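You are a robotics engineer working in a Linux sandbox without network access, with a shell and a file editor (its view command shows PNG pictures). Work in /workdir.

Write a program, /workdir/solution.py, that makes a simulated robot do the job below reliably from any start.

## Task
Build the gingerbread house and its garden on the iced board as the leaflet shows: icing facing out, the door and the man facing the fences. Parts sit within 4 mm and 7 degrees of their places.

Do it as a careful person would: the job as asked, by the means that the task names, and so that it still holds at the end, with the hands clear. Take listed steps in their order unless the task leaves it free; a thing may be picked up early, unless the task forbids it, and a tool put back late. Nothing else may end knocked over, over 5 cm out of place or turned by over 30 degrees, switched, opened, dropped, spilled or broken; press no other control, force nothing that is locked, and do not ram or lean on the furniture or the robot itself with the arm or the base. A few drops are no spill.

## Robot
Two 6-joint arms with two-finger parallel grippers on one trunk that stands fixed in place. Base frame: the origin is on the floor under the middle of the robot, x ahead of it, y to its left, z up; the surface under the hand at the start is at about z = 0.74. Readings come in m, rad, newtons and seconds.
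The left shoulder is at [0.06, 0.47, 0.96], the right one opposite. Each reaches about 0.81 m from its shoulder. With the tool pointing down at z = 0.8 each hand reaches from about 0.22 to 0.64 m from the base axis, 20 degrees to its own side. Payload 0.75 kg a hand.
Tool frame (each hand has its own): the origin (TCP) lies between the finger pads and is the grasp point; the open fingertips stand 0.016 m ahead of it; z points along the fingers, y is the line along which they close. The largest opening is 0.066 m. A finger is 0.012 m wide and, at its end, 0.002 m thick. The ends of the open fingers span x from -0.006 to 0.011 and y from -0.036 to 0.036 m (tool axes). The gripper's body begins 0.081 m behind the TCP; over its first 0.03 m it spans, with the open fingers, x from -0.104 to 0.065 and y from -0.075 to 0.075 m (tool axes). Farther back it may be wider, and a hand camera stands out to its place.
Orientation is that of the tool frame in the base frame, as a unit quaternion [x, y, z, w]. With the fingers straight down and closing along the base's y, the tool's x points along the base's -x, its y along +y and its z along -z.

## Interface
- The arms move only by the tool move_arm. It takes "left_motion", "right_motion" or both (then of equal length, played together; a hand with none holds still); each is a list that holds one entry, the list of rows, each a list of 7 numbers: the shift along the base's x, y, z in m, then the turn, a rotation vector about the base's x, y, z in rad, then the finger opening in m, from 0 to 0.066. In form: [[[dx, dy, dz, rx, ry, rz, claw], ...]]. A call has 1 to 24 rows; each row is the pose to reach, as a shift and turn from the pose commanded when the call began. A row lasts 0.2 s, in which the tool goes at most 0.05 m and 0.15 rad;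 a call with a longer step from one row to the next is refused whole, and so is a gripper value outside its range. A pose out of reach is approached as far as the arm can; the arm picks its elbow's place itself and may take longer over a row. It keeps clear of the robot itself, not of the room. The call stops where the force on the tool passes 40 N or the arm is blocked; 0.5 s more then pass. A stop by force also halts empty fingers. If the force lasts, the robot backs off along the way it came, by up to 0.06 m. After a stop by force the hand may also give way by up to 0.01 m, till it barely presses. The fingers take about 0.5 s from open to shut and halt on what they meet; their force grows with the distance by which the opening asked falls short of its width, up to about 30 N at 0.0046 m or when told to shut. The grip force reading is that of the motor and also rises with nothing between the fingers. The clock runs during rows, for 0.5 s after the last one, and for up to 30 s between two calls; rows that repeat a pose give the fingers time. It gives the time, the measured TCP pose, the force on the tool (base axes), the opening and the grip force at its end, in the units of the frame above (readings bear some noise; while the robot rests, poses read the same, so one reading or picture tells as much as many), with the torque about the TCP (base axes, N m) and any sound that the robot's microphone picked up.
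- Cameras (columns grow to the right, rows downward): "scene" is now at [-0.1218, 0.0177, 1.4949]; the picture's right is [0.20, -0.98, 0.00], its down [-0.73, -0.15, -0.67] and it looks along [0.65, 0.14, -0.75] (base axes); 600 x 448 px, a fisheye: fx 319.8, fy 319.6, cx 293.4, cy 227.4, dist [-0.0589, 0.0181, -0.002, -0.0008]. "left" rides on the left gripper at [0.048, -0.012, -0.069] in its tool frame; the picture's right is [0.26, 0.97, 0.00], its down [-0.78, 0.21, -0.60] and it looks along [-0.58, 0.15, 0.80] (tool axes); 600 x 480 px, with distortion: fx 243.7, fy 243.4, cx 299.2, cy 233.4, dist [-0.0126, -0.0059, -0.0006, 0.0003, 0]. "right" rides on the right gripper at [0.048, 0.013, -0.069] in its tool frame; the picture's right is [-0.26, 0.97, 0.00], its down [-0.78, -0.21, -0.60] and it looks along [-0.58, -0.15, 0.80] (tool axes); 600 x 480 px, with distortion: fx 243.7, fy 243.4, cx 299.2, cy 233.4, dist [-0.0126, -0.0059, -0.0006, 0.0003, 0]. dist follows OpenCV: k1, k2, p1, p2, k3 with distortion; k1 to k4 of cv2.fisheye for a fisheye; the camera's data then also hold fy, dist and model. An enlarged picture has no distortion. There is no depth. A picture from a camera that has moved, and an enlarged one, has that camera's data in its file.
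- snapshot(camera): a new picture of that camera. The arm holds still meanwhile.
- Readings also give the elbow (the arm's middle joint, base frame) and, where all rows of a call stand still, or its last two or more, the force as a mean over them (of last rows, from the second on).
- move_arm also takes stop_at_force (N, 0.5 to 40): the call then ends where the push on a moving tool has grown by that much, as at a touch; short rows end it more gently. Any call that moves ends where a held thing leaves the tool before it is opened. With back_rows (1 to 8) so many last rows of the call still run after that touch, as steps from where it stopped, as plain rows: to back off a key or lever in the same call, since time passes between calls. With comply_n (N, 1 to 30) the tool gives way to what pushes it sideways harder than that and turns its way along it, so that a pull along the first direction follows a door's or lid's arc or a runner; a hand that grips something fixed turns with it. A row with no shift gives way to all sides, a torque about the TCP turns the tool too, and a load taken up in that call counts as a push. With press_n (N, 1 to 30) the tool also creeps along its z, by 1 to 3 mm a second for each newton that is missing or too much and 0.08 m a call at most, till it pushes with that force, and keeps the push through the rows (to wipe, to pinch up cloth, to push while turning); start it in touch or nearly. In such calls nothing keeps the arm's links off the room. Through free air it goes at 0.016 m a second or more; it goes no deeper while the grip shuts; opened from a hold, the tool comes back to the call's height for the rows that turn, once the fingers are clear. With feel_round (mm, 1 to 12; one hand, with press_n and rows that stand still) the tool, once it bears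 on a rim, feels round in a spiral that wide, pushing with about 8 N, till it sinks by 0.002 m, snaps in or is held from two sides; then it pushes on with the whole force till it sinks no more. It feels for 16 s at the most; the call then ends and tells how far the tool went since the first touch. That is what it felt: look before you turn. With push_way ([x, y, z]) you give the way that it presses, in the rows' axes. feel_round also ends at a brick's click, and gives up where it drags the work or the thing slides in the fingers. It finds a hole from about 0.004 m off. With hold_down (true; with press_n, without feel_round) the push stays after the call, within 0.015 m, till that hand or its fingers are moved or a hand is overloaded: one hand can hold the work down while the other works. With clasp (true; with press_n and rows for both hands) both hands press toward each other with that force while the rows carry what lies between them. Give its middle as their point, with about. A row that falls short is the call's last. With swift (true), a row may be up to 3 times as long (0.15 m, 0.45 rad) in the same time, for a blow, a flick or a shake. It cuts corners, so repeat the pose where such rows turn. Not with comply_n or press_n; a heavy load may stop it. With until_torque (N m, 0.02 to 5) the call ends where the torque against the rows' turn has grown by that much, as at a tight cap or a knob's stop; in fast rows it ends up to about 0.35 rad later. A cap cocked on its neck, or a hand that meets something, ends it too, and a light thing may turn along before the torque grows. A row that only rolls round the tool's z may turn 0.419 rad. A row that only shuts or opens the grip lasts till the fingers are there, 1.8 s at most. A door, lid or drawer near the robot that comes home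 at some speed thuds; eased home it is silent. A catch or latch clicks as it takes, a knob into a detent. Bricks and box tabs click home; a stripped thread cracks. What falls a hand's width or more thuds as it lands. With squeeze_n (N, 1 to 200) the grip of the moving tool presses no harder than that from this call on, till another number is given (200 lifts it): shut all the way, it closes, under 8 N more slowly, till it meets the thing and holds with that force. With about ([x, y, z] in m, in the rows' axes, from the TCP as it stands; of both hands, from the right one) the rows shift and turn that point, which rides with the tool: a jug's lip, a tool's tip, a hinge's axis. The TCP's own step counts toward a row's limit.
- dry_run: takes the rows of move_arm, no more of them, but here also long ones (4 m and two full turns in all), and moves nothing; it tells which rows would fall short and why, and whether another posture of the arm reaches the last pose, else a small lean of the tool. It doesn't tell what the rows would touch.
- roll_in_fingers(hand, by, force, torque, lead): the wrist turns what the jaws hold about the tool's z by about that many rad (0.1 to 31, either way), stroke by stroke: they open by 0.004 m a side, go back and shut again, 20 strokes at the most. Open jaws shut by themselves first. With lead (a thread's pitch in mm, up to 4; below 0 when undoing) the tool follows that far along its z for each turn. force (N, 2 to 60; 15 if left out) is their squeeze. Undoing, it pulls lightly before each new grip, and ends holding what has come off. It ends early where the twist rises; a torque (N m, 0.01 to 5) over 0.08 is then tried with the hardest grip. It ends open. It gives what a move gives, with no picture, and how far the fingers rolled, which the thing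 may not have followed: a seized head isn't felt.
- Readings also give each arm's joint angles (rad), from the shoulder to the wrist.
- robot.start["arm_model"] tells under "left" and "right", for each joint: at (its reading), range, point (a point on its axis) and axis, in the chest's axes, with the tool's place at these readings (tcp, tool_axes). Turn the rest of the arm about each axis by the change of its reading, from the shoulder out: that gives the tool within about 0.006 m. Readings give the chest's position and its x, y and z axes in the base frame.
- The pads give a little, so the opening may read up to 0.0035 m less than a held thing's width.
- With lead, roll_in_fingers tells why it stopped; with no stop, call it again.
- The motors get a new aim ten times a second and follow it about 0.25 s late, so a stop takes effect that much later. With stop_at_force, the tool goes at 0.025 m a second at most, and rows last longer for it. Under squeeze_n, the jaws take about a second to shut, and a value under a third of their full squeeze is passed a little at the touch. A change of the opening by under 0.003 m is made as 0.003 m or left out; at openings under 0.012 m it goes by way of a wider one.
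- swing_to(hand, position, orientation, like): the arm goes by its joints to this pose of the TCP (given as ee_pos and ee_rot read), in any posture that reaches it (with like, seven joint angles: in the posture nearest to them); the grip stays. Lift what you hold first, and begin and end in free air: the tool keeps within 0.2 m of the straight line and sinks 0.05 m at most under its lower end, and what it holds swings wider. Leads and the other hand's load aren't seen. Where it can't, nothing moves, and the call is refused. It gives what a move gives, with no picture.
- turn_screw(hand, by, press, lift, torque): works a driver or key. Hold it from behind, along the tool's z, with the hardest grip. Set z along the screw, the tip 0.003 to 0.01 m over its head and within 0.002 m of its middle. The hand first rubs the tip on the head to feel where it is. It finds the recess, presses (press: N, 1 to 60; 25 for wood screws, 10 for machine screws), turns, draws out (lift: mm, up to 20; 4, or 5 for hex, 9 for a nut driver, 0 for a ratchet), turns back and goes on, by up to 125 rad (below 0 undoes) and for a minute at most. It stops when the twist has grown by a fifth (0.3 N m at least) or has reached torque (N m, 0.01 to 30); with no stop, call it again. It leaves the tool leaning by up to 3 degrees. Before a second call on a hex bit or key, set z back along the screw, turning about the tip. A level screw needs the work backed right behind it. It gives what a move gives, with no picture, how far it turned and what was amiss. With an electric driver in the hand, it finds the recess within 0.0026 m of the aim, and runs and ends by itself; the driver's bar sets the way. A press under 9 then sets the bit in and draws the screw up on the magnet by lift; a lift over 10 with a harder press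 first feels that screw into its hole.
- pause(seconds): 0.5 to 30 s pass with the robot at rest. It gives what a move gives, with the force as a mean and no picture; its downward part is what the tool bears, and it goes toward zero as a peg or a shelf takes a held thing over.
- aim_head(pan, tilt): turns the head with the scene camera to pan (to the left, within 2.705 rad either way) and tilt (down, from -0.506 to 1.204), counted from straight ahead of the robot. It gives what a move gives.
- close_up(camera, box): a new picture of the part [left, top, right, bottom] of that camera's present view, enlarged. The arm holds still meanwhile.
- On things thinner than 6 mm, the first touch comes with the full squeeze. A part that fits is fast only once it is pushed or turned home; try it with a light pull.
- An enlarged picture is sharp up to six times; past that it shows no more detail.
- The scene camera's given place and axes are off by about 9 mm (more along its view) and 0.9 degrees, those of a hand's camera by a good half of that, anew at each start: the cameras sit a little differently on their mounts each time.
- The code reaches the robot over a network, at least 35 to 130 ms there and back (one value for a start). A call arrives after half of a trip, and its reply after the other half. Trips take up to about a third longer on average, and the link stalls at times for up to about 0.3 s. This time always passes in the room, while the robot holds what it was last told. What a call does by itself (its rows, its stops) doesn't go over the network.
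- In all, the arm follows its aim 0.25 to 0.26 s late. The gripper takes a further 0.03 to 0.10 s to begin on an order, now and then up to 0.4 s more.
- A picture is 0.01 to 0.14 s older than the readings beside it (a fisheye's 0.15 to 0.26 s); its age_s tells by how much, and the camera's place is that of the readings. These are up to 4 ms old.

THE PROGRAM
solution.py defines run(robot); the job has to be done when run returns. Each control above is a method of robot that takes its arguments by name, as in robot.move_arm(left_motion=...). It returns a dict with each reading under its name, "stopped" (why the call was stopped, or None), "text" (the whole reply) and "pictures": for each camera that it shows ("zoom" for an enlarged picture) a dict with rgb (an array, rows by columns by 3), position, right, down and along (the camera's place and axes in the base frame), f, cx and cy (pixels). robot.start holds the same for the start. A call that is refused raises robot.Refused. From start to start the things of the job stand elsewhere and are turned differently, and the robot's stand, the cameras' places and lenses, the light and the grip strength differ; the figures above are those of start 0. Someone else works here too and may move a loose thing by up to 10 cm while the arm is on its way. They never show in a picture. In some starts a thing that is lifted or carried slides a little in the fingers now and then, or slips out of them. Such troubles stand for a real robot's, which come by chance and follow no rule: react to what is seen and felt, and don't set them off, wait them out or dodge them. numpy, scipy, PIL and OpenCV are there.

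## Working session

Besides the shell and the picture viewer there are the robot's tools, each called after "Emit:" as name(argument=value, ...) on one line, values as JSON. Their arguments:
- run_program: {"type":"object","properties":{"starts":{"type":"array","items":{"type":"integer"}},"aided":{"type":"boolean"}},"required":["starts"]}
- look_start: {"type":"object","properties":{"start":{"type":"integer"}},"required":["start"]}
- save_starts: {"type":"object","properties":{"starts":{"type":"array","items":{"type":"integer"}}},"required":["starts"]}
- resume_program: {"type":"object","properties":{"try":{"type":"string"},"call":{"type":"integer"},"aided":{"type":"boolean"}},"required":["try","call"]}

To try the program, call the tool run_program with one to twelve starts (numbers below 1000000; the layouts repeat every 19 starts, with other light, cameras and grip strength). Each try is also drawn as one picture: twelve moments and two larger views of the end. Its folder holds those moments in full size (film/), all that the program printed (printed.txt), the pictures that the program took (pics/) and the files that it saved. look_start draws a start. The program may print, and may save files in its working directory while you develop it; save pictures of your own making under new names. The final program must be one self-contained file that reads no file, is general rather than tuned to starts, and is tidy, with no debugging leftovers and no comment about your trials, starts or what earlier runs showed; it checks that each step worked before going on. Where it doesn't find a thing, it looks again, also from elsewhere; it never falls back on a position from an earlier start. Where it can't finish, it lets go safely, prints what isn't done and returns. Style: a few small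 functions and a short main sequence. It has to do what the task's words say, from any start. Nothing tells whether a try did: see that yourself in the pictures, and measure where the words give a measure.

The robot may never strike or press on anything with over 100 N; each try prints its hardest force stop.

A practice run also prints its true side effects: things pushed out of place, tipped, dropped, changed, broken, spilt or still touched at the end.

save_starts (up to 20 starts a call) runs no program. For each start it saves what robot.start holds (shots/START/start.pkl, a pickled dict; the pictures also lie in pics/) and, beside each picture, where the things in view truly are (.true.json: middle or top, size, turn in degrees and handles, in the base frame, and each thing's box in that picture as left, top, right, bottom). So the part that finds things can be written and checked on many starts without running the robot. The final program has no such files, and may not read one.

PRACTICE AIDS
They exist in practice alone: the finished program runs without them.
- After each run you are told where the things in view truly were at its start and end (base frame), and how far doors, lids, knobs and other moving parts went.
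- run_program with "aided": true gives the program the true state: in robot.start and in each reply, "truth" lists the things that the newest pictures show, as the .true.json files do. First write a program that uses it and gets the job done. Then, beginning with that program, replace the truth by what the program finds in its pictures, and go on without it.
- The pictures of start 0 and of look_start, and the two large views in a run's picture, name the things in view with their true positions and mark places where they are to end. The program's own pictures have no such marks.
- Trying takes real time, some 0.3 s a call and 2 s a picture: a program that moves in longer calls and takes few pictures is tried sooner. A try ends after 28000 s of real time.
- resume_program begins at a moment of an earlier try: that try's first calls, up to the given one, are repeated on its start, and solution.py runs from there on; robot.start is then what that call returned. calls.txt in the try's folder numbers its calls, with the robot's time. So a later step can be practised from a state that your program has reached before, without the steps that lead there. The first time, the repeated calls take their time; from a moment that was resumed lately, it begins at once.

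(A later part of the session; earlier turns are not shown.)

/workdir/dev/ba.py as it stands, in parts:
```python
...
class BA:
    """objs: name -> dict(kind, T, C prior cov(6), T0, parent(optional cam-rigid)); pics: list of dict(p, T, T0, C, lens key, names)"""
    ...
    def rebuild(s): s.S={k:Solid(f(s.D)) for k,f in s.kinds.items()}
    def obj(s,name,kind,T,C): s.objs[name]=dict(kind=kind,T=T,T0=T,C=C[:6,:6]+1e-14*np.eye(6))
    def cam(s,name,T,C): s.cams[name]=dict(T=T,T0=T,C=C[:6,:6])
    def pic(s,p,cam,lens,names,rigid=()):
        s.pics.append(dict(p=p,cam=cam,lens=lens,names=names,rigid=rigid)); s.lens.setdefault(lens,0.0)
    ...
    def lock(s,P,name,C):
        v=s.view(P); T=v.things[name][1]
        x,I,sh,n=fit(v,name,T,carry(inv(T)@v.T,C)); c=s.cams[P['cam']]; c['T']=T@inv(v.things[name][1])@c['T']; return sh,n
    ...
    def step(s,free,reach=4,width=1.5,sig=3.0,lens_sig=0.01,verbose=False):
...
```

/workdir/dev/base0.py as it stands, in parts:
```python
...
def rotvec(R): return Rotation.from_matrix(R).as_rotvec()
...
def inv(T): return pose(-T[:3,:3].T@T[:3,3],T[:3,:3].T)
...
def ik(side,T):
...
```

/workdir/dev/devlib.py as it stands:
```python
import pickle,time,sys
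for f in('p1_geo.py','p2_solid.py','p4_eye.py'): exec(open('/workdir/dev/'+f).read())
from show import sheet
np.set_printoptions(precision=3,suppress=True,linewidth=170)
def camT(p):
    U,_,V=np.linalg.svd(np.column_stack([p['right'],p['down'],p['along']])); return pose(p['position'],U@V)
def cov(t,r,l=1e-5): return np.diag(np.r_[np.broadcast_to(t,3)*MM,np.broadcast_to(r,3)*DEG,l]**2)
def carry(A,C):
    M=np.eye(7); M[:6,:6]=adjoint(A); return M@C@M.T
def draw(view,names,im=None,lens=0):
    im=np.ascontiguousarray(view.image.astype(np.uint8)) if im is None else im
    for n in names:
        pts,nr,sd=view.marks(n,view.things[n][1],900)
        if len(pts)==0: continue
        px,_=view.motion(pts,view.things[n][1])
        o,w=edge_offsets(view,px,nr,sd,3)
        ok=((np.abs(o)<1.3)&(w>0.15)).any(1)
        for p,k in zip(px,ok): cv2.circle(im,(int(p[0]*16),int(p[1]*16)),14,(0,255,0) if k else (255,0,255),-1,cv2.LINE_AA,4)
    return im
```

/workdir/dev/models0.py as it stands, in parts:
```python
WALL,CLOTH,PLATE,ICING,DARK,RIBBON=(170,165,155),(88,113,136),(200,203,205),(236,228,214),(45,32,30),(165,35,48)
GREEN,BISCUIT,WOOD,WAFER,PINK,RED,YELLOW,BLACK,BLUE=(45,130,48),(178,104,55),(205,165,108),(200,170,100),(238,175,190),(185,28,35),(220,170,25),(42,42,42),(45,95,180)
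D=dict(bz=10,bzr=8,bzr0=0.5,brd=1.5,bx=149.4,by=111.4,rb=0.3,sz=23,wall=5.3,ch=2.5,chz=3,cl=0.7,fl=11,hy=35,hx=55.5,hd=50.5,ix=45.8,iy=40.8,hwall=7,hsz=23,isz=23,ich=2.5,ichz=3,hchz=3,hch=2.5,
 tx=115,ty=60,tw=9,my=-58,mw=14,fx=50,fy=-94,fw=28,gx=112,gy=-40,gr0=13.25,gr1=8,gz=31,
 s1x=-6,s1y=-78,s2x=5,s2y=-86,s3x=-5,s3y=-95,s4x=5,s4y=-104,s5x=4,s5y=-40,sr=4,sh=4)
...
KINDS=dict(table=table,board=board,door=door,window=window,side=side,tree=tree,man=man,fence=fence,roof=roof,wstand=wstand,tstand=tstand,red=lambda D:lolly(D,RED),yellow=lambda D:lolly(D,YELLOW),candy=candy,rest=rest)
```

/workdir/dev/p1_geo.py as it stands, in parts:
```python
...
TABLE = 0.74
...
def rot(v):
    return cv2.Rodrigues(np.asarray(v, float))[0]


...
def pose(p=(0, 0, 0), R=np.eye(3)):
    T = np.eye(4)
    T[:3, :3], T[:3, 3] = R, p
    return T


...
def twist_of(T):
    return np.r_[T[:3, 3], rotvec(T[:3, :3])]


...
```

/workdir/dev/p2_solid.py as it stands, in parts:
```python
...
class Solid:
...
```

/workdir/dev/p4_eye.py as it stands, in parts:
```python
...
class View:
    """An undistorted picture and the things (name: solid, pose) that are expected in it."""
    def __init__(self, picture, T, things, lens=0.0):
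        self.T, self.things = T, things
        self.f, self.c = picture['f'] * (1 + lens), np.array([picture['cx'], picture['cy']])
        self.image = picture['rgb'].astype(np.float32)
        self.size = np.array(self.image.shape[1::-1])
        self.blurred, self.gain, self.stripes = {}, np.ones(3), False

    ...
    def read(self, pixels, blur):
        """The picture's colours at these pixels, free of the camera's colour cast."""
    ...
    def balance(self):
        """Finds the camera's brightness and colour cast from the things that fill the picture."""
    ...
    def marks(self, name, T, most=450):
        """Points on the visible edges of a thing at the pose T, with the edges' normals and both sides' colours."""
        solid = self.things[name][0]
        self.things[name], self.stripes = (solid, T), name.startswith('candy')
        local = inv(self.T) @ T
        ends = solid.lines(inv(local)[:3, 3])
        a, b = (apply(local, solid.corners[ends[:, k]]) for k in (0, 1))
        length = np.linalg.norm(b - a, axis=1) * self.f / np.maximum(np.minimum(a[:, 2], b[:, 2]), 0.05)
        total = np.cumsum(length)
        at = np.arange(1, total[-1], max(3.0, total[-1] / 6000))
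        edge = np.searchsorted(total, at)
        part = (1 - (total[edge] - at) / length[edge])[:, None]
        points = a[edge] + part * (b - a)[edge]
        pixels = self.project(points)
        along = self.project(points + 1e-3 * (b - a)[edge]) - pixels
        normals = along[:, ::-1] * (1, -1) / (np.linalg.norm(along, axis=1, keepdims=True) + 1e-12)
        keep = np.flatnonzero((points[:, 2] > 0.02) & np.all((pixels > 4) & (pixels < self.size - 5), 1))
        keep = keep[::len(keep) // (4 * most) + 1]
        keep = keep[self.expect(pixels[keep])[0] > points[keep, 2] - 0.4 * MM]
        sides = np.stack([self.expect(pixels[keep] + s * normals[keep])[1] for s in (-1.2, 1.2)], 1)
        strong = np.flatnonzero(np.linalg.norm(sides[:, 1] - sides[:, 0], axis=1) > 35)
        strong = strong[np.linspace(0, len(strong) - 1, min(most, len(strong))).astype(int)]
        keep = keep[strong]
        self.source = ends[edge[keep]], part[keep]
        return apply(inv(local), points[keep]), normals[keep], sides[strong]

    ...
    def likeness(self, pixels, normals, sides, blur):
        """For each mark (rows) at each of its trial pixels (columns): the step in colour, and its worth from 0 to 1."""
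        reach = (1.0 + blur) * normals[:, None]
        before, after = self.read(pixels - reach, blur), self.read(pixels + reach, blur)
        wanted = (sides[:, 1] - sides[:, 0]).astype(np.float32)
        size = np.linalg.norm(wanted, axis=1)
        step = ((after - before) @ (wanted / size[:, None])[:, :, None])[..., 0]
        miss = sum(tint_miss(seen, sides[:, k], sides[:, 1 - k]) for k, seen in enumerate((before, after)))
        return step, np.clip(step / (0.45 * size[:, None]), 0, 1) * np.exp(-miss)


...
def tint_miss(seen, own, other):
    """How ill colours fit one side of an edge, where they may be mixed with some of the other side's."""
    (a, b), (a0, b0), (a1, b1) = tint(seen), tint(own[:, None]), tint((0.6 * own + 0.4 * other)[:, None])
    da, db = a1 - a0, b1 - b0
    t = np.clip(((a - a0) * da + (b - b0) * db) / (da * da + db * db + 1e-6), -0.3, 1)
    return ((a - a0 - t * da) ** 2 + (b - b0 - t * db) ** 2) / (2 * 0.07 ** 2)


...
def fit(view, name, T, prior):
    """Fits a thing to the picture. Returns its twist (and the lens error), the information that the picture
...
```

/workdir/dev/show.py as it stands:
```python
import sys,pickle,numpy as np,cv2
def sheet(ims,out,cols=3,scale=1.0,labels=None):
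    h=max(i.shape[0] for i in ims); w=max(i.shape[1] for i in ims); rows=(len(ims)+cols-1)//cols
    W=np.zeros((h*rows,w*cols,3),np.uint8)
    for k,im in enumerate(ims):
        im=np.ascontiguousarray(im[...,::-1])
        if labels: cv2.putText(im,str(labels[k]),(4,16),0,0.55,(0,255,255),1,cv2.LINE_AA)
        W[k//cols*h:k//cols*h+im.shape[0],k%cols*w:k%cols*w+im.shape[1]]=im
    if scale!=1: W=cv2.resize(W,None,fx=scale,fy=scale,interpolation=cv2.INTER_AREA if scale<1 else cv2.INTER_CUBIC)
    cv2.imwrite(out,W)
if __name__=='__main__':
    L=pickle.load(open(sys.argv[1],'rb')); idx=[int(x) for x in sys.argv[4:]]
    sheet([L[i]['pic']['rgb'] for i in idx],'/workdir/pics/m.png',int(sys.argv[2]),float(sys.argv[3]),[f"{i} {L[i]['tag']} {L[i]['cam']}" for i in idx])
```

View /workdir/pics/m.png

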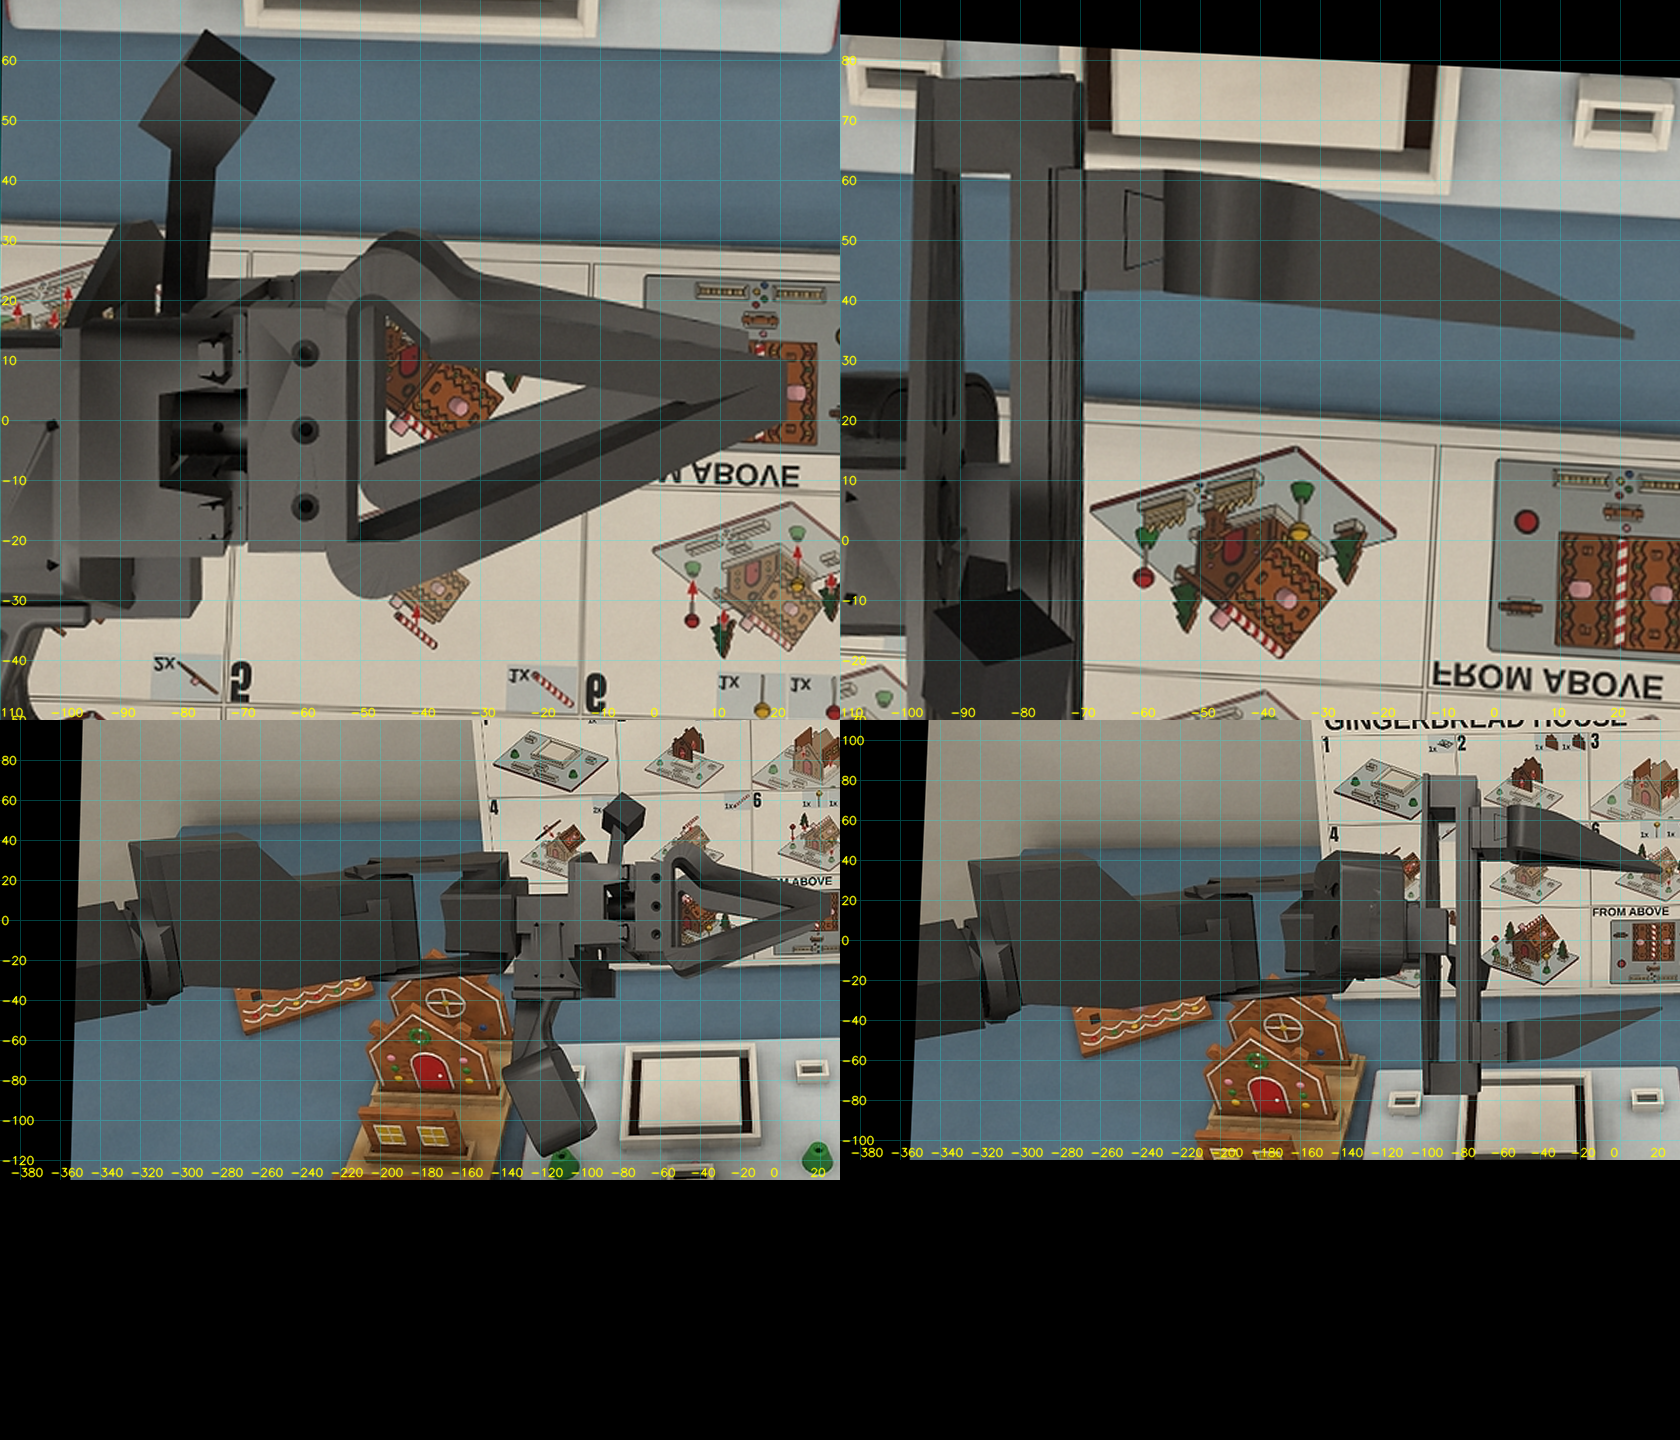

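```bash
cd /workdir/dev; python - <<'EOF'
import re
s=open('p4_eye.py').read()
s=s.replace("""        miss = sum(tint_miss(seen, sides[:, k], sides[:, 1 - k]) for k, seen in enumerate((before, after)))
""","""        miss = 0 if self.plain else sum(tint_miss(seen, sides[:, k], sides[:, 1 - k]) for k, seen in enumerate((before, after)))
""")
s=s.replace("self.blurred, self.gain, self.stripes = {}, np.ones(3), False","self.blurred, self.gain, self.stripes, self.plain = {}, np.ones(3), False, False")
s=s.replace("self.things[name], self.stripes = (solid, T), name.startswith('candy')","self.things[name], self.stripes, self.plain = (solid, T), name.startswith('candy'), 'finger' in name")
open('p4_eye.py','w').write(s)
EOF
cat > t7.py <<'EOF'
exec(open('/workdir/dev/ba.py').read()); exec(open('/workdir/dev/models0.py').read())
F=dict(x0=2.5,zt=16,w0=5,i0=0.3,o0=2,z1=-37,w1=23.5,v1=22,i1=5.6,o1=26,w2=27.7,o2=27.7)
def finger(F,g):
    out=[]
    for s in(1,-1):
        st=[(F['zt'],F['w0'],F['w0'],F['i0'],F['o0']),(F['z1'],F['w1'],F['v1'],F['i1'],F['o1'])]
        out.append((np.array([(F['x0']+k*w,s*(g/2+y),z) for z,wi,wo,yi,yo in st for w,y in((wi,yi),(wo,yo)) for k in(1,-1)]),BLACK))
        st=[(F['z1'],F['w1'],F['v1'],F['i1'],F['o1']),(-48,F['w2'],F['w2'],F['i1']+1.1,F['o2']),(-55,F['w2'],F['w2'],F['i1']+1.8,F['o2']),(-60,20,20,7.9,F['o2'])]
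        out.append((np.array([(F['x0']+k*w,s*(g/2+y),z) for z,wi,wo,yi,yo in st for w,y in((wi,yi),(wo,yo)) for k in(1,-1)]),BLACK))
    return out
def Tool(l,side): return pose(l['read'][side+'_ee_pos'],Rotation.from_quat(l['read'][side+'_ee_rot']).as_matrix())
kinds={'table':lambda D:[(box(0,1,0,1,-900,-899),CLOTH)]}
b=BA(F,kinds); items=[]
for S in(4,8,12,13):
    L=pickle.load(open(f'/workdir/runs/006_start{S}/log.pkl','rb'))
    for i,l in enumerate(L):
        if l['tag'] in('own','own2','finger'):
            side='left' if i<100 else 'right'; g=l['read'][side+'_finger_gap']*1000
            if S==4 and l['tag']=='own': print(g)
            k=f'k{round(g,1)}'; kinds[k]=lambda D,g=round(g,1):finger(D,g)
            items.append((S,i,l,side,k))
b.rebuild()
class B2(BA):
    def view(s,P):
        T=s.cams[P['cam']]['T']
        th={n:(s.S[P['kind']],s.objs[n]['T']) for n in P['names']}
        for n in P['names']: s.objs[n]['kind']=P['kind']
        return View(P['p'],T,th,s.lens[P['lens']])
b.__class__=B2
for S,i,l,side,k in items:
    key=(S,side) if l['tag']!='finger' else (S,i)
    T=inv(Tool(l,side))@camT(l['pic'])
    name=f'finger{key}'
    new=key not in b.cams
    if new:
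        b.obj(name,k,np.eye(4),cov(1e-3,1e-3)); b.cam(key,T,cov(4,0.7) if l['tag']!='finger' else cov(50,6))
    b.pic(l['pic'],key,l['cam'],[name]); b.pics[-1]['kind']=k
    if new:
        C=cov(4,0.7) if l['tag']!='finger' else carry(inv(T),cov(8,3))
        print(key,b.lock(b.pics[-1],name,C))
b.step([],8,4)
for r,w in((8,4),(6,3),(5,2),(4,1.5),(4,1),(3,0.8),(3,0.8)): 
    import io,contextlib
    f=io.StringIO()
    with contextlib.redirect_stdout(f): b.step([k for k in F if k not in('x0','zt')],r,w,verbose=True,lens_sig=0.003)
print(f.getvalue())
for k,c in b.cams.items():
    if isinstance(k[1],str): 
        x=twist_of(c['T']@inv(c['T0'])); print(k,(c['T'][:3,3]-c['T0'][:3,3])*1000,x[3:]/DEG)
pickle.dump((F,{k:c['T'] for k,c in b.cams.items()}),open('fing.pkl','wb'))
sheet([draw(b.view(P),P['names']) for P in [b.pics[i] for i in(0,1,3,7,8,11,12,14,17)]],'/workdir/pics/m.png',3,1.0)
EOF
timeout 500 python t7.py
```

```text
66.0
40.0
20.0
7.9
66.0
40.0
20.0
7.9
(4, 2) (np.float64(0.42444444444444446), 450)
(4, 4) (np.float64(0.8088888888888889), 450)
(4, 6) (np.float64(0.40444444444444444), 450)
(4, 8) (np.float64(0.48), 450)
(4, 10) (np.float64(0.7133333333333334), 450)
(4, 12) (np.float64(0.3844444444444444), 450)
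(4, 14) (np.float64(0.4250559284116331), 447)
(4, 'left') (np.float64(0.575), 400)
(4, 112) (np.float64(0.5755555555555556), 450)
(4, 114) (np.float64(0.7755555555555556), 450)
(4, 'right') (np.float64(0.5466666666666666), 450)
(8, 2) (np.float64(0.37333333333333335), 450)
(8, 4) (np.float64(0.7222222222222222), 450)
(8, 6) (np.float64(0.37333333333333335), 450)
(8, 8) (np.float64(0.6333333333333333), 450)
(8, 10) (np.float64(0.7155555555555555), 450)
(8, 12) (np.float64(0.36666666666666664), 450)
(8, 14) (np.float64(0.31555555555555553), 450)
(8, 'left') (np.float64(0.3977777777777778), 450)
(8, 112) (np.float64(0.35777777777777775), 450)
(8, 114) (np.float64(0.6155555555555555), 450)
(8, 'right') (np.float64(0.3977777777777778), 450)
(12, 2) (np.float64(0.4622222222222222), 450)
(12, 4) (np.float64(0.7511111111111111), 450)
(12, 6) (np.float64(0.4066666666666667), 450)
(12, 8) (np.float64(0.4977578475336323), 446)
(12, 10) (np.float64(0.7533333333333333), 450)
(12, 12) (np.float64(0.4088888888888889), 450)
(12, 14) (np.float64(0.4688888888888889), 450)
(12, 'left') (np.float64(0.40444444444444444), 450)
(12, 112) (np.float64(0.6222222222222222), 450)
(12, 114) (np.float64(0.5355555555555556), 450)
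(12, 'right') (np.float64(0.48444444444444446), 450)
(13, 2) (np.float64(0.3844444444444444), 450)
(13, 4) (np.float64(0.6177777777777778), 450)
(13, 6) (np.float64(0.4311111111111111), 450)
(13, 8) (np.float64(0.41555555555555557), 450)
(13, 10) (np.float64(0.6777777777777778), 450)
(13, 12) (np.float64(0.4111111111111111), 450)
(13, 14) (np.float64(0.4732394366197183), 355)
(13, 'left') (np.float64(0.5583126550868487), 403)
(13, 112) (np.float64(0.5), 450)
(13, 114) (np.float64(0.6666666666666666), 450)
(13, 'right') (np.float64(0.3422222222222222), 450)
k66.0:0.52/0.63 k40.0:0.48/0.53 k20.0:0.39/0.62 k7.9:0.38/0.63 k66.1:0.54/0.58 k40.1:0.37/0.69 k20.1:0.22/0.60 k8.2:0.25/0.70
k66.0:0.59/0.46 k40.0:0.72/0.33 k20.0:0.67/0.36 k7.9:0.61/0.47 k66.1:0.60/0.44 k40.1:0.89/0.36 k20.1:0.83/0.37 k8.2:0.72/0.56
w0=5.00 i0=-0.09 o0=1.77 z1=-36.08 w1=21.98 v1=16.81 i1=5.13 o1=25.57 w2=25.79 o2=26.95
lens {'scene': 0.0015, 'left': -0.0041, 'right': 0.0004}

(4, 'left') [-1.855 -0.907  6.278] [ 0.078 -1.779  0.326]
(4, 'right') [-1.6   -5.29  -3.601] [ 0.593 -2.17   0.411]
(8, 'left') [ 3.861 -0.35  -5.127] [ 1.209 -2.105 -0.183]
(8, 'right') [-2.642 -0.682  2.791] [ 0.3   -1.272  1.372]
(12, 'left') [ 4.774  6.222 -1.808] [ 0.427 -1.728 -0.069]
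(12, 'right') [ 4.312 -1.467  0.518] [-0.005 -1.993  0.684]
(13, 'left') [0.329 4.557 6.268] [-0.464 -1.386 -0.083]
(13, 'right') [-4.203 -0.115  5.809] [ 0.172 -1.779 -0.079]
```

View /workdir/pics/m.png

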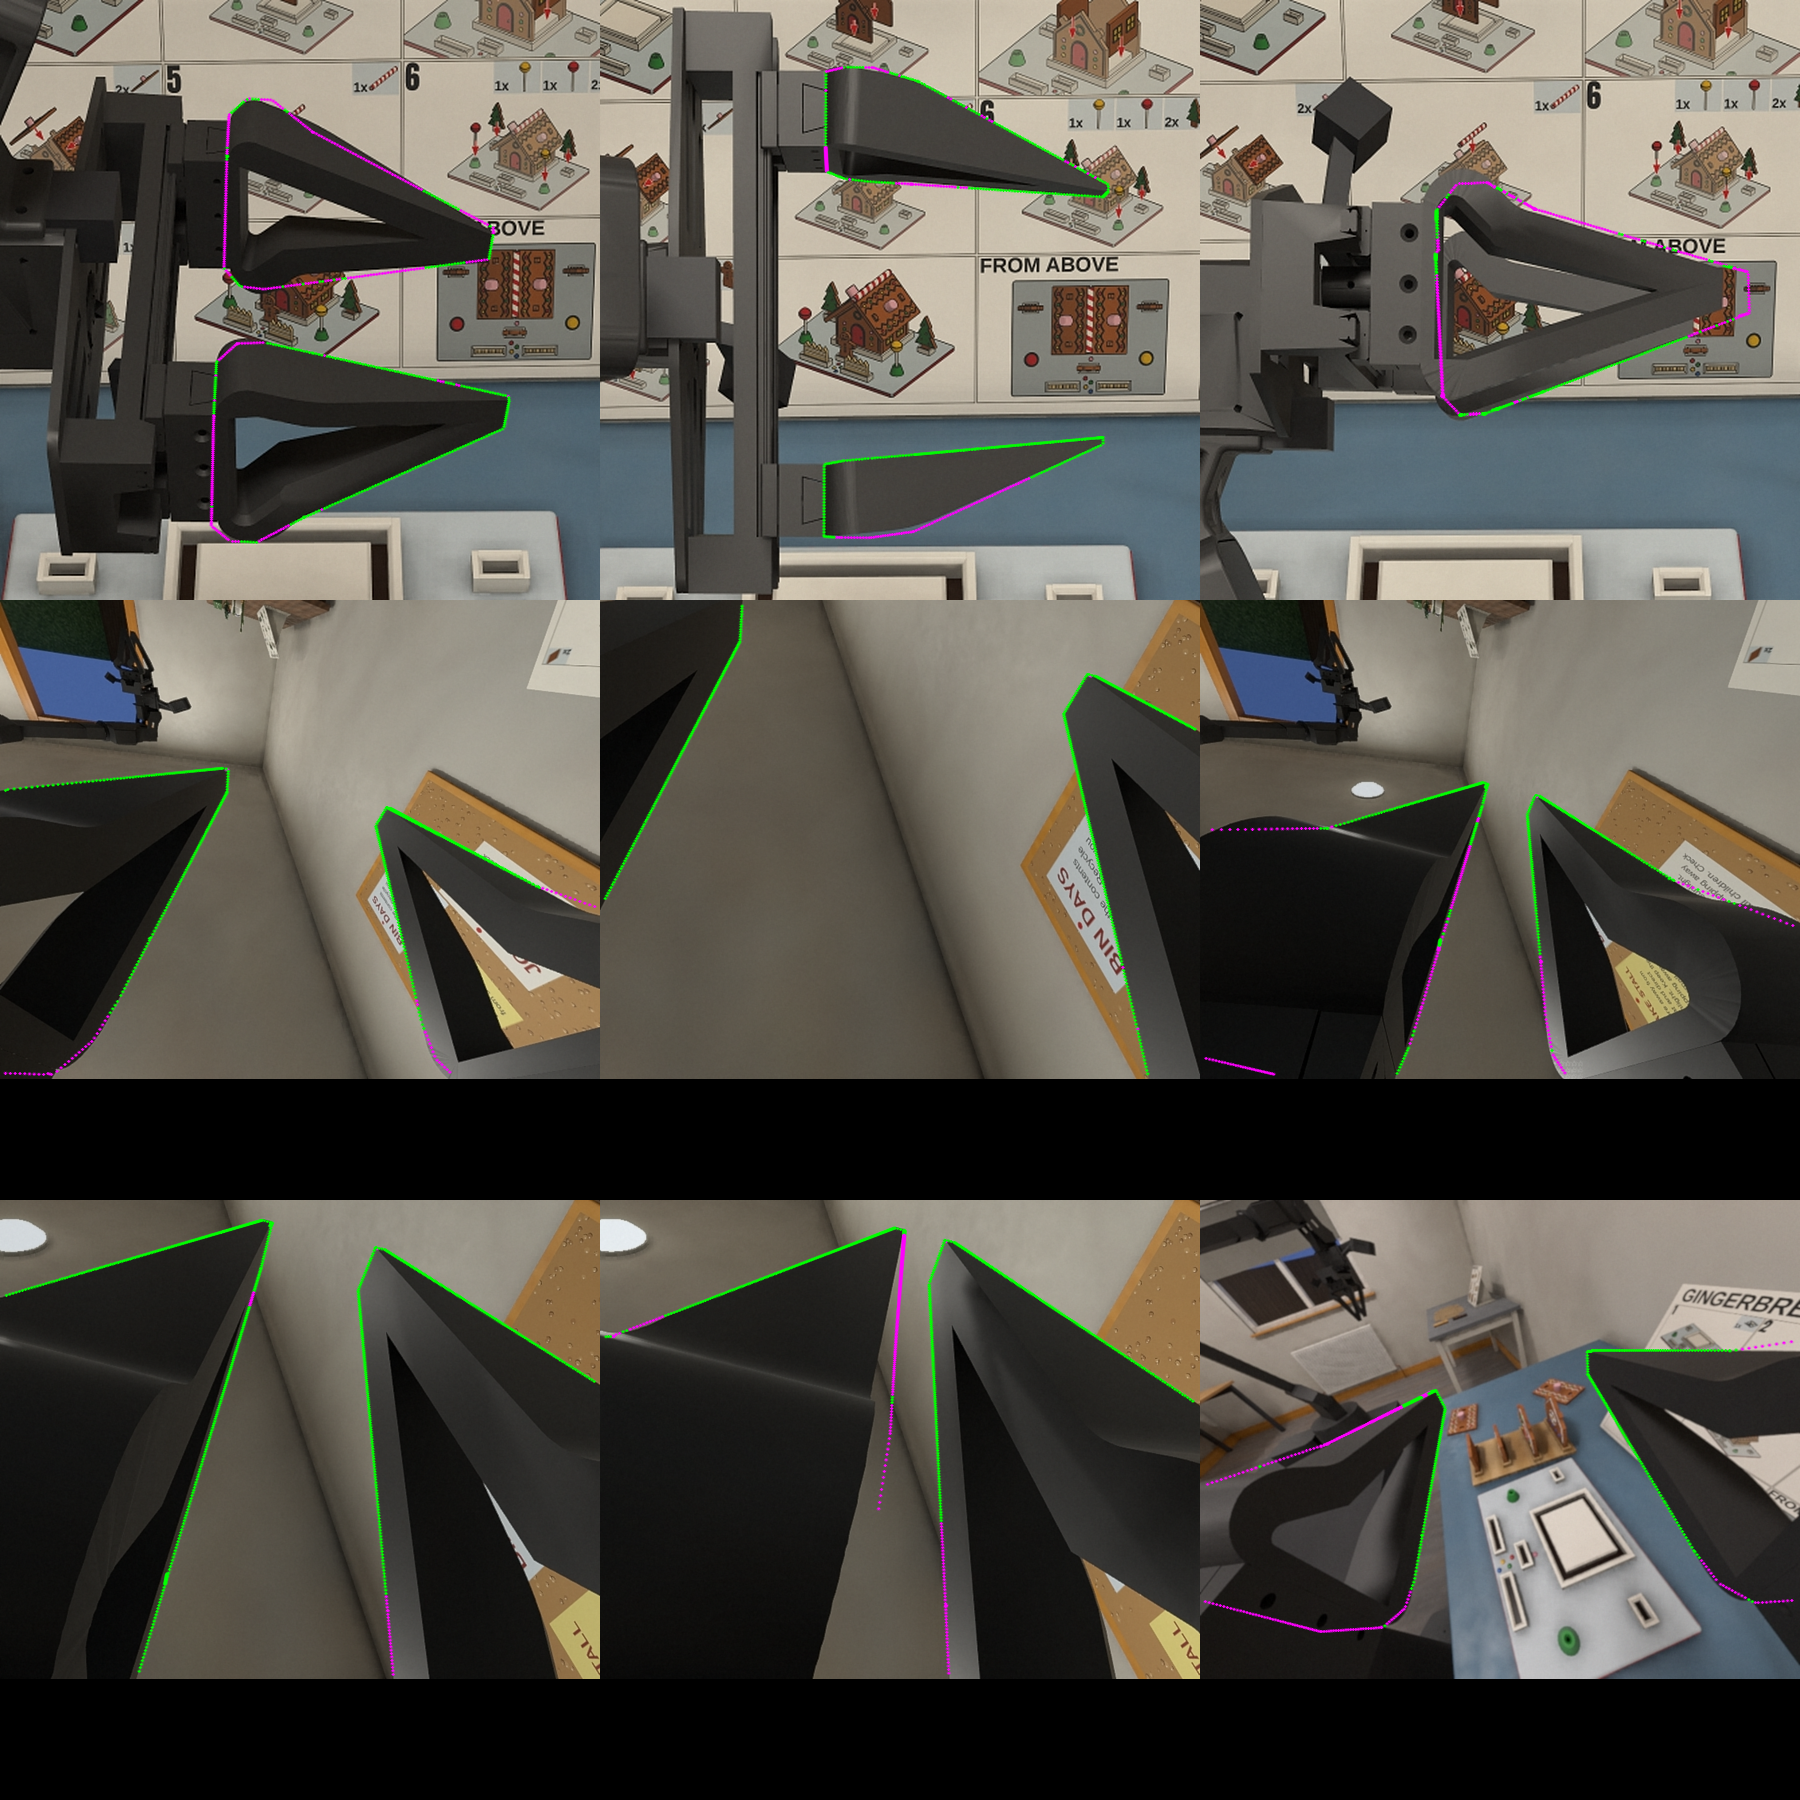

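```bash
cd /workdir/dev; python - <<'EOF'
s=open('t7.py').read()
s=s.replace("F=dict(x0=2.5,zt=16,w0=5,i0=0.3,o0=2,z1=-37,w1=23.5,v1=22,i1=5.6,o1=26,w2=27.7,o2=27.7)","F=dict(x0=2.5,zt=16,w0=5,i0=0,o0=1.8,z1=-36,w1=22,v1=17,i1=5.1,o1=25.6,w2=26,o2=27,sk=1.6)")
s=s.replace("(F['x0']+k*w,","(F['x0']+F['sk']*(z-16)/52+k*w,")
s=s.replace("            k=f'k","            if g<30: continue\n            k=f'k").replace("print(key,b.lock(b.pics[-1],name,C))","b.lock(b.pics[-1],name,C)")
s=s.replace("for r,w in((8,4),","for r,w in((8,4),(8,4),(8,3),")
open('t7.py','w').write(s)
EOF
timeout 500 python t7.py | tail -14
cat > t8.py <<'EOF'
exec(open('/workdir/dev/devlib.py').read()); exec(open('/workdir/dev/models0.py').read())
import json
D.update(pickle.load(open('ba5.pkl','rb'))[0]); SOL={k:Solid(f(D)) for k,f in KINDS.items()}
exec(open('t7.py').read().split('\n',1)[1].split('def Tool')[0]); F,mounts=pickle.load(open('fing.pkl','rb'))
FING=Solid(finger(F,66))
def Tool(l,side): return pose(l['read'][side+'_ee_pos'],Rotation.from_quat(l['read'][side+'_ee_rot']).as_matrix())
out={}
for S in map(int,sys.argv[1:]):
    L=pickle.load(open(f'/workdir/runs/006_start{S}/log.pkl','rb'))
    B=[t for t in L[0]['truth'] if t['name']=='iced board'][0]['centre']
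    TB=pose([B[0],B[1],TABLE],rot(-Z*np.pi/2)); res=[]
    for i,l in enumerate(L):
        if l['tag'] in('pose','small'):
            side=l['cam']; R=Tool(l,side)
            if l['tag']=='pose': E=np.eye(4); C=cov(9,2.5)
            else: C=cov(2,0.7)
            H=R@E; T=H@mounts[S,side]
            v=View(l['pic'],T,{'table':(SOL['table'],pose([0,0,TABLE])),'board':(SOL['board'],TB),'fingers':(FING,H)}); v.balance()
            x,I,sh,n=fit(v,'board',TB,carry(inv(TB)@H,C))
            G=TB@inv(v.things['board'][1]); T=G@T;H=G@H
            v=View(l['pic'],T,{'table':(SOL['table'],pose([0,0,TABLE])),'board':(SOL['board'],TB),'fingers':(FING,H)}); v.balance()
            x,I,sh,n=fit(v,'board',TB,carry(inv(TB)@H,cov(1,.3)))
            G=TB@inv(v.things['board'][1]); H=G@H
            E=inv(R)@H
            res.append(dict(i=i,tag=l['tag'],side=side,R=R,H=H,q=np.delete(l['read'][side+'_joint angles'],2),share=sh,n=n,I=I,TB=TB,mount=mounts[S,side]))
    pickle.dump(res,open(f'arm{S}.pkl','wb'))
    print(S,np.array([r['share'] for r in res]).round(2)[::4])
EOF
(timeout 400 python t8.py 4 8 & timeout 400 python t8.py 12 13; wait)
```

```text
7.9
k66.0:0.57/0.59 k40.0:0.68/0.46 k66.1:0.62/0.56 k40.1:0.53/0.44
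k66.0:0.67/0.42 k40.0:0.81/0.33 k66.1:0.68/0.40 k40.1:0.92/0.36
w0=5.01 i0=-0.14 o0=1.42 z1=-33.93 w1=19.54 v1=18.72 i1=5.11 o1=24.05 w2=23.00 o2=27.05 sk=4.30
lens {'scene': -0.0031, 'left': 0.0022, 'right': 0.0025}

(4, 'left') [-4.576 -1.153  4.403] [0.037 0.32  0.225]
(4, 'right') [-4.638 -5.205 -5.044] [ 0.642 -0.191  0.398]
(8, 'left') [ 0.779 -0.736 -7.253] [ 1.134 -0.016 -0.369]
(8, 'right') [-3.634 -2.765  7.021] [-0.193 -0.037  0.127]
(12, 'left') [ 1.753  5.885 -3.945] [ 0.363  0.379 -0.207]
(12, 'right') [ 1.238 -1.304 -1.304] [0.071 0.089 0.729]
(13, 'left') [-2.412  4.34   4.249] [-0.475  0.716 -0.171]
(13, 'right') [-7.108 -0.008  4.383] [ 0.221  0.329 -0.068]
12 [0.86 0.81 0.86 0.93 0.81 0.88 0.93 0.94 0.91 0.89 0.9  0.94 0.89 0.92 0.89 0.92 0.91 0.9  0.85 0.76 0.78 0.91 0.86 0.8  0.91 0.94 0.89 0.88 0.89 0.95 0.94 0.9  0.77
 0.94 0.92 0.91 0.86 0.92 0.66 0.92 0.95 0.93 0.9  0.91]
13 [0.96 0.76 0.9  0.93 0.92 0.92 0.89 0.91 0.88 0.93 0.92 0.9  0.9  0.77 0.9  0.92 0.94 0.91 0.72 0.83 0.93 0.94 0.95 0.82 0.85 0.93 0.82 0.91 0.92 0.92 0.93 0.91 0.86
 0.92 0.94 0.92 0.84 0.92 0.8  0.83 0.95 0.92 0.83 0.87]
4 [0.89 0.87 0.88 0.92 0.89 0.88 0.86 0.88 0.91 0.86 0.92 0.87 0.9  0.86 0.85 0.95 0.88 0.88 0.92 0.9  0.92 0.91 0.86 0.92 0.95 0.88 0.93 0.84 0.82 0.91 0.85 0.9  0.86
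 0.94 0.87 0.84 0.93 0.82 0.94 0.87 0.88 0.86 0.87 0.87]
8 [0.9  0.88 0.94 0.92 0.87 0.88 0.9  0.93 0.82 0.91 0.84 0.84 0.88 0.88 0.89 0.88 0.91 0.91 0.9  0.86 0.86 0.81 0.93 0.9  0.93 0.95 0.92 0.71 0.89 0.83 0.88 0.92 0.88
 0.93 0.84 0.94 0.92 0.89 0.87 0.88 0.79 0.87 0.84 0.93]
```

```bash
cd /workdir/dev; cat > t9.py <<'EOF'
from base0 import *
np.set_printoptions(precision=2,suppress=True,linewidth=170)
res=pickle.load(open('arm13.pkl','rb'))
for r in res[:28]+res[88:108]:
    dq=(ik(r['side'],r['H'])-ik(r['side'],r['R']))*57.3
    print(r['tag'][0],r['side'][0],r['q'].round(2),dq,(r['H'][:3,3]-r['R'][:3,3])*1000,rotvec(r['H'][:3,:3]@r['R'][:3,:3].T)*57.3)
EOF
timeout 100 python t9.py; timeout 20 python -c "
import pickle
c,s=pickle.load(open('/workdir/runs/006_start13/calls.pkl','rb'))
print(c[60][0]); print(c[60][1]['text']); print([k for k in c[60][1]])"
```

```text
p l [ 1.07  0.17  2.22 -1.83  0.24  1.09] [-0.84  0.77 -0.99 -3.12  0.7   4.98] [10.32 -1.62  2.52] [-1.85  0.07  2.29]
s l [ 1.08  0.12  2.24 -1.92  0.26  1.15] [-0.99  0.67 -0.8  -4.48  0.7   6.66] [10.41 -1.34  3.45] [-2.44  0.23  2.34]
s l [ 1.08  0.11  2.24 -1.91  0.26  1.14] [-0.95  0.68 -0.89 -3.4   0.78  5.66] [10.67 -1.16  3.48] [-2.31  0.26  2.52]
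s l [ 1.07  0.11  2.25 -2.    0.25  1.21] [-0.93  0.72 -0.94 -4.08  0.79  6.26] [10.46 -1.91  3.78] [-2.42  0.26  2.31]
p l [ 0.77  0.67  1.08 -0.22  1.08 -2.88] [ 0.16  2.11 -3.79 -1.61  4.1   4.29] [ 3.84  2.91 -1.15] [1.28 0.69 4.53]
s l [ 0.77  0.67  1.06 -0.22  1.08 -2.88] [ 0.12  2.09 -3.7  -1.51  3.94  4.17] [ 3.89  2.94 -1.37] [1.18 0.69 4.45]
s l [ 0.74  0.67  1.06 -0.19  1.09 -2.93] [ 0.17  2.02 -3.51 -1.79  3.78  4.41] [ 3.78  3.25 -1.65] [1.37 0.62 4.47]
s l [ 0.74  0.67  1.09 -0.21  1.07 -2.93] [ 0.2   2.03 -3.56 -1.82  3.88  4.49] [ 3.75  3.03 -1.55] [1.39 0.59 4.51]
p l [0.8  0.41 1.45 0.15 0.87 2.62] [ 0.15  1.45 -2.35 -2.03  3.3   4.9 ] [ 1.99  2.48 -3.8 ] [2.06 2.02 3.37]
s l [0.81 0.41 1.45 0.15 0.87 2.63] [ 0.18  1.41 -2.25 -2.07  3.17  4.92] [ 1.91  2.43 -3.81] [2.03 1.92 3.4 ]
s l [0.81 0.41 1.45 0.15 0.87 2.63] [ 0.16  1.47 -2.37 -2.06  3.32  4.97] [ 2.02  2.42 -3.77] [2.07 2.01 3.44]
s l [0.83 0.41 1.42 0.04 0.9  2.68] [ 0.28  1.49 -2.43 -2.28  3.3   4.95] [ 2.62  2.34 -3.17] [1.98 1.47 3.65]
p l [0.94 0.62 1.04 0.07 1.32 1.06] [-0.01  1.28 -2.15 -1.76  2.94  4.66] [ 3.51  5.25 -1.83] [2.49 0.53 4.3 ]
s l [0.97 0.67 1.   0.06 1.35 1.13] [-0.02  1.32 -2.24 -1.82  2.95  4.66] [ 4.    5.3  -1.57] [2.57 0.16 4.37]
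s l [0.97 0.67 0.99 0.06 1.36 1.13] [-0.01  1.24 -2.14 -1.72  2.92  4.65] [ 3.53  5.36 -1.42] [2.51 0.25 4.37]
s l [0.97 0.67 1.01 0.06 1.34 1.11] [ 0.    1.24 -2.1  -1.8   2.92  4.67] [ 3.56  5.47 -1.58] [2.58 0.2  4.34]
p l [ 0.97  0.8   0.88 -0.05  1.26 -2.06] [-0.17  1.94 -3.56 -1.45  3.9   4.17] [ 4.79  5.18 -1.46] [2.08 0.55 4.37]
s l [ 0.97  0.81  0.87 -0.05  1.26 -2.06] [-0.1   2.13 -3.91 -1.58  4.16  4.35] [ 4.69  4.83 -1.59] [2.18 0.53 4.49]
s l [ 1.    0.81  0.87 -0.1   1.23 -2.05] [-0.14  1.92 -3.47 -1.57  3.8   4.27] [ 5.09  5.16 -1.77] [1.83 0.4  4.57]
s l [ 1.03  0.82  0.84 -0.17  1.23 -1.93] [-0.16  1.93 -3.56 -1.47  3.79  4.06] [ 5.39  5.03 -1.08] [1.49 0.24 4.61]
p l [ 0.78  0.36  1.72  0.44  0.61 -2.62] [-0.11  1.16 -1.49 -1.59  2.83  4.65] [-1.02  1.95 -5.99] [1.51 3.29 2.3 ]
s l [ 0.75  0.34  1.68  0.37  0.74 -2.62] [-0.02  1.35 -1.92 -1.89  3.06  4.79] [ 0.36  2.19 -4.99] [1.98 2.87 2.56]
s l [ 0.75  0.34  1.68  0.37  0.74 -2.62] [-0.    1.29 -1.82 -1.9   2.93  4.88] [ 0.3   2.22 -4.94] [1.93 2.83 2.65]
s l [ 0.75  0.34  1.68  0.38  0.74 -2.62] [-0.    1.3  -1.96 -1.96  3.09  4.89] [ 0.38  2.02 -4.51] [1.95 2.88 2.55]
p l [ 1.16  0.51  1.55 -0.62  0.89 -0.66] [-0.5   0.64 -1.21 -1.05  1.95  3.43] [8.25 4.28 1.9 ] [-0.29 -0.8   3.94]
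s l [ 1.16  0.53  1.54 -0.61  0.91 -0.66] [-0.51  0.69 -1.32 -0.95  2.11  3.38] [8.18 4.39 1.87] [-0.16 -0.8   4.03]
s l [ 1.16  0.55  1.52 -0.58  0.91 -0.69] [-0.5   0.68 -1.33 -1.02  2.06  3.43] [8.22 4.24 1.98] [-0.14 -0.84  4.01]
s l [ 1.16  0.61  1.41 -0.58  1.   -0.71] [-0.44  0.82 -1.58 -1.08  2.29  3.54] [8.07 4.25 2.23] [-0.12 -1.03  4.19]
p r [ 0.76  0.16  1.9   0.48  0.61 -0.97] [-2.39  0.31 -0.1   4.63  2.2  -5.84] [ 4.44 -7.01 -0.47] [1.04 1.55 1.23]
s r [ 0.78  0.14  1.91  0.48  0.56 -0.99] [-2.44  0.32 -0.11  4.87  2.21 -6.04] [ 5.15 -7.41 -0.85] [0.88 1.48 1.14]
s r [ 0.76  0.14  1.92  0.55  0.57 -1.09] [-2.47  0.41 -0.18  4.78  2.36 -6.04] [ 5.38 -7.03 -0.49] [1.05 1.38 1.25]
s r [ 0.72  0.15  1.91  0.59  0.59 -1.2 ] [-2.38  0.39 -0.25  4.33  2.4  -5.55] [ 5.15 -6.7   0.31] [1.17 1.26 1.24]
p r [ 1.24  0.41  1.74 -0.95  0.81 -0.14] [-2.28 -0.34  0.58  3.33  0.59 -4.83] [ 10.35 -17.35  -5.8 ] [-2.87  2.   -0.9 ]
s r [ 1.24  0.42  1.73 -0.94  0.8  -0.14] [-2.26 -0.36  0.62  3.45  0.63 -4.83] [  9.87 -17.53  -5.91] [-2.85  2.11 -0.94]
s r [ 1.23  0.42  1.74 -0.86  0.8  -0.19] [-2.25 -0.32  0.66  3.31  0.68 -4.69] [  9.01 -17.31  -5.79] [-2.69  2.16 -0.8 ]
s r [ 1.22  0.42  1.74 -0.85  0.8  -0.2 ] [-2.24 -0.36  0.7   3.27  0.59 -4.64] [  8.78 -17.16  -5.68] [-2.6   2.17 -0.75]
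p r [ 1.    0.43  1.41 -0.18  1.04 -1.1 ] [-2.14  0.18 -0.26  3.93  1.83 -5.03] [ 3.07 -9.74 -3.24] [-0.56  3.36  1.39]
s r [ 1.    0.43  1.41 -0.17  1.04 -1.09] [-2.07  0.17 -0.21  3.64  1.74 -4.84] [ 3.28 -9.68 -3.11] [-0.58  3.13  1.39]
s r [ 0.96  0.4   1.48 -0.13  0.97 -1.21] [-2.12  0.24 -0.3   3.79  1.89 -5.  ] [ 3.32 -9.67 -3.19] [-0.53  3.07  1.36]
s r [ 0.95  0.39  1.47 -0.09  0.98 -1.26] [-2.16  0.39 -0.56  3.89  2.1  -5.1 ] [ 3.57 -8.93 -2.75] [-0.38  3.11  1.49]
p r [0.75 0.49 1.47 0.18 0.79 2.36] [-1.61  0.52 -0.99  2.83  2.29 -3.74] [ 3.78 -6.38 -0.33] [0.22 1.85 1.18]
s r [0.75 0.5  1.48 0.12 0.73 2.41] [-1.54  0.45 -0.88  2.66  2.12 -3.77] [ 3.96 -6.92 -0.86] [-0.07  1.66  1.11]
s r [0.7  0.54 1.42 0.21 0.83 2.29] [-1.53  0.53 -1.02  2.75  2.22 -3.69] [ 3.33 -5.7   0.16] [0.51 1.75 1.33]
s r [0.71 0.54 1.44 0.21 0.82 2.28] [-1.63  0.51 -0.93  2.95  2.15 -3.79] [ 3.66 -6.09 -0.  ] [0.61 1.83 1.18]
p r [ 1.09  0.68  0.98  0.    1.44 -0.32] [-1.96 -0.13  0.4   3.43  1.49 -4.6 ] [ 2.69 -8.79 -0.74] [0.13 3.63 2.39]
s r [ 1.1   0.7   0.94 -0.02  1.48 -0.32] [-1.94 -0.02  0.19  3.38  1.68 -4.69] [ 2.66 -8.8  -0.69] [-0.03  3.81  2.5 ]
s r [ 1.1   0.71  0.93 -0.02  1.48 -0.33] [-1.97 -0.26  0.6   3.38  1.24 -4.58] [ 3.01 -8.86 -0.58] [0.21 3.68 2.38]
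s r [ 1.1   0.71  0.95 -0.02  1.46 -0.3 ] [-1.91 -0.23  0.57  3.32  1.29 -4.46] [ 2.72 -8.83 -0.84] [0.08 3.62 2.27]
{'left_motion': [[[-0.00043861489372860657, -0.0008448002001197286, 0.0015857844635629233, -0.00010113157734820561, -0.0133458751200025, 0.0017467135491938107, 0.066], [-0.00043861489372860657, -0.0008448002001197286, 0.0015857844635629233, -0.00010113157734820561, -0.0133458751200025, 0.0017467135491938107, 0.066], [-0.00043861489372860657, -0.0008448002001197286, 0.0015857844635629233, -0.00010113157734820561, -0.0133458751200025, 0.0017467135491938107, 0.066]]]}
time: 122.1
left_ee_pos: [0.4374, 0.0992, 0.9124]
left_ee_rot: [0.563, 0.827, 0.004, 0.02]
left_wrist_force: [-2.2, 2.3, -0.8]
left_mean force: [-2.38, 2.38, -0.27]
left_moment: [-0.01, 0.01, 0.01]
left_finger_gap: 0.066
left_gripper_force: 0.0
left_joint angles: [0.784, 0.639, 0.0, 1.112, -0.017, 1.354, -0.41]
left_elbow: [0.2211, 0.3099, 1.1651]
right_ee_pos: [0.2211, -0.6185, 1.0845]
right_ee_rot: [0.002, 1.0, 0.011, 0.0]
right_wrist_force: [0.0, -0.3, -0.3]
right_mean force: [-0.03, -0.09, -0.22]
right_moment: [0.02, 0.01, 0.04]
right_finger_gap: 0.066
right_gripper_force: 0.2
right_joint angles: [-0.759, -0.45, 0.0, 1.927, 0.016, 1.679, -0.756]
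right_elbow: [0.0039, -0.4169, 1.2559]
left joints allow a turn about the tool's z of: [2.618, -3.316]
chest position: [-0.0001, -0.0002, 0.9599]
chest axes: [[1.0, 0.0, 0.0], [0.0, 1.0, 0.0], [0.0, 0.0, 1.0]]
head pan, tilt: [0.002, 0.869]
['stopped', 'text', 'time', 'left_ee_pos', 'left_ee_rot', 'left_wrist_force', 'left_mean force', 'left_moment', 'left_finger_gap', 'left_gripper_force', 'left_joint angles', 'left_elbow', 'right_ee_pos', 'right_ee_rot', 'right_wrist_force', 'right_mean force', 'right_moment', 'right_finger_gap', 'right_gripper_force', 'right_joint angles', 'right_elbow', "left joints allow a turn about the tool's z of", 'chest position', 'chest axes', 'head pan, tilt']
```

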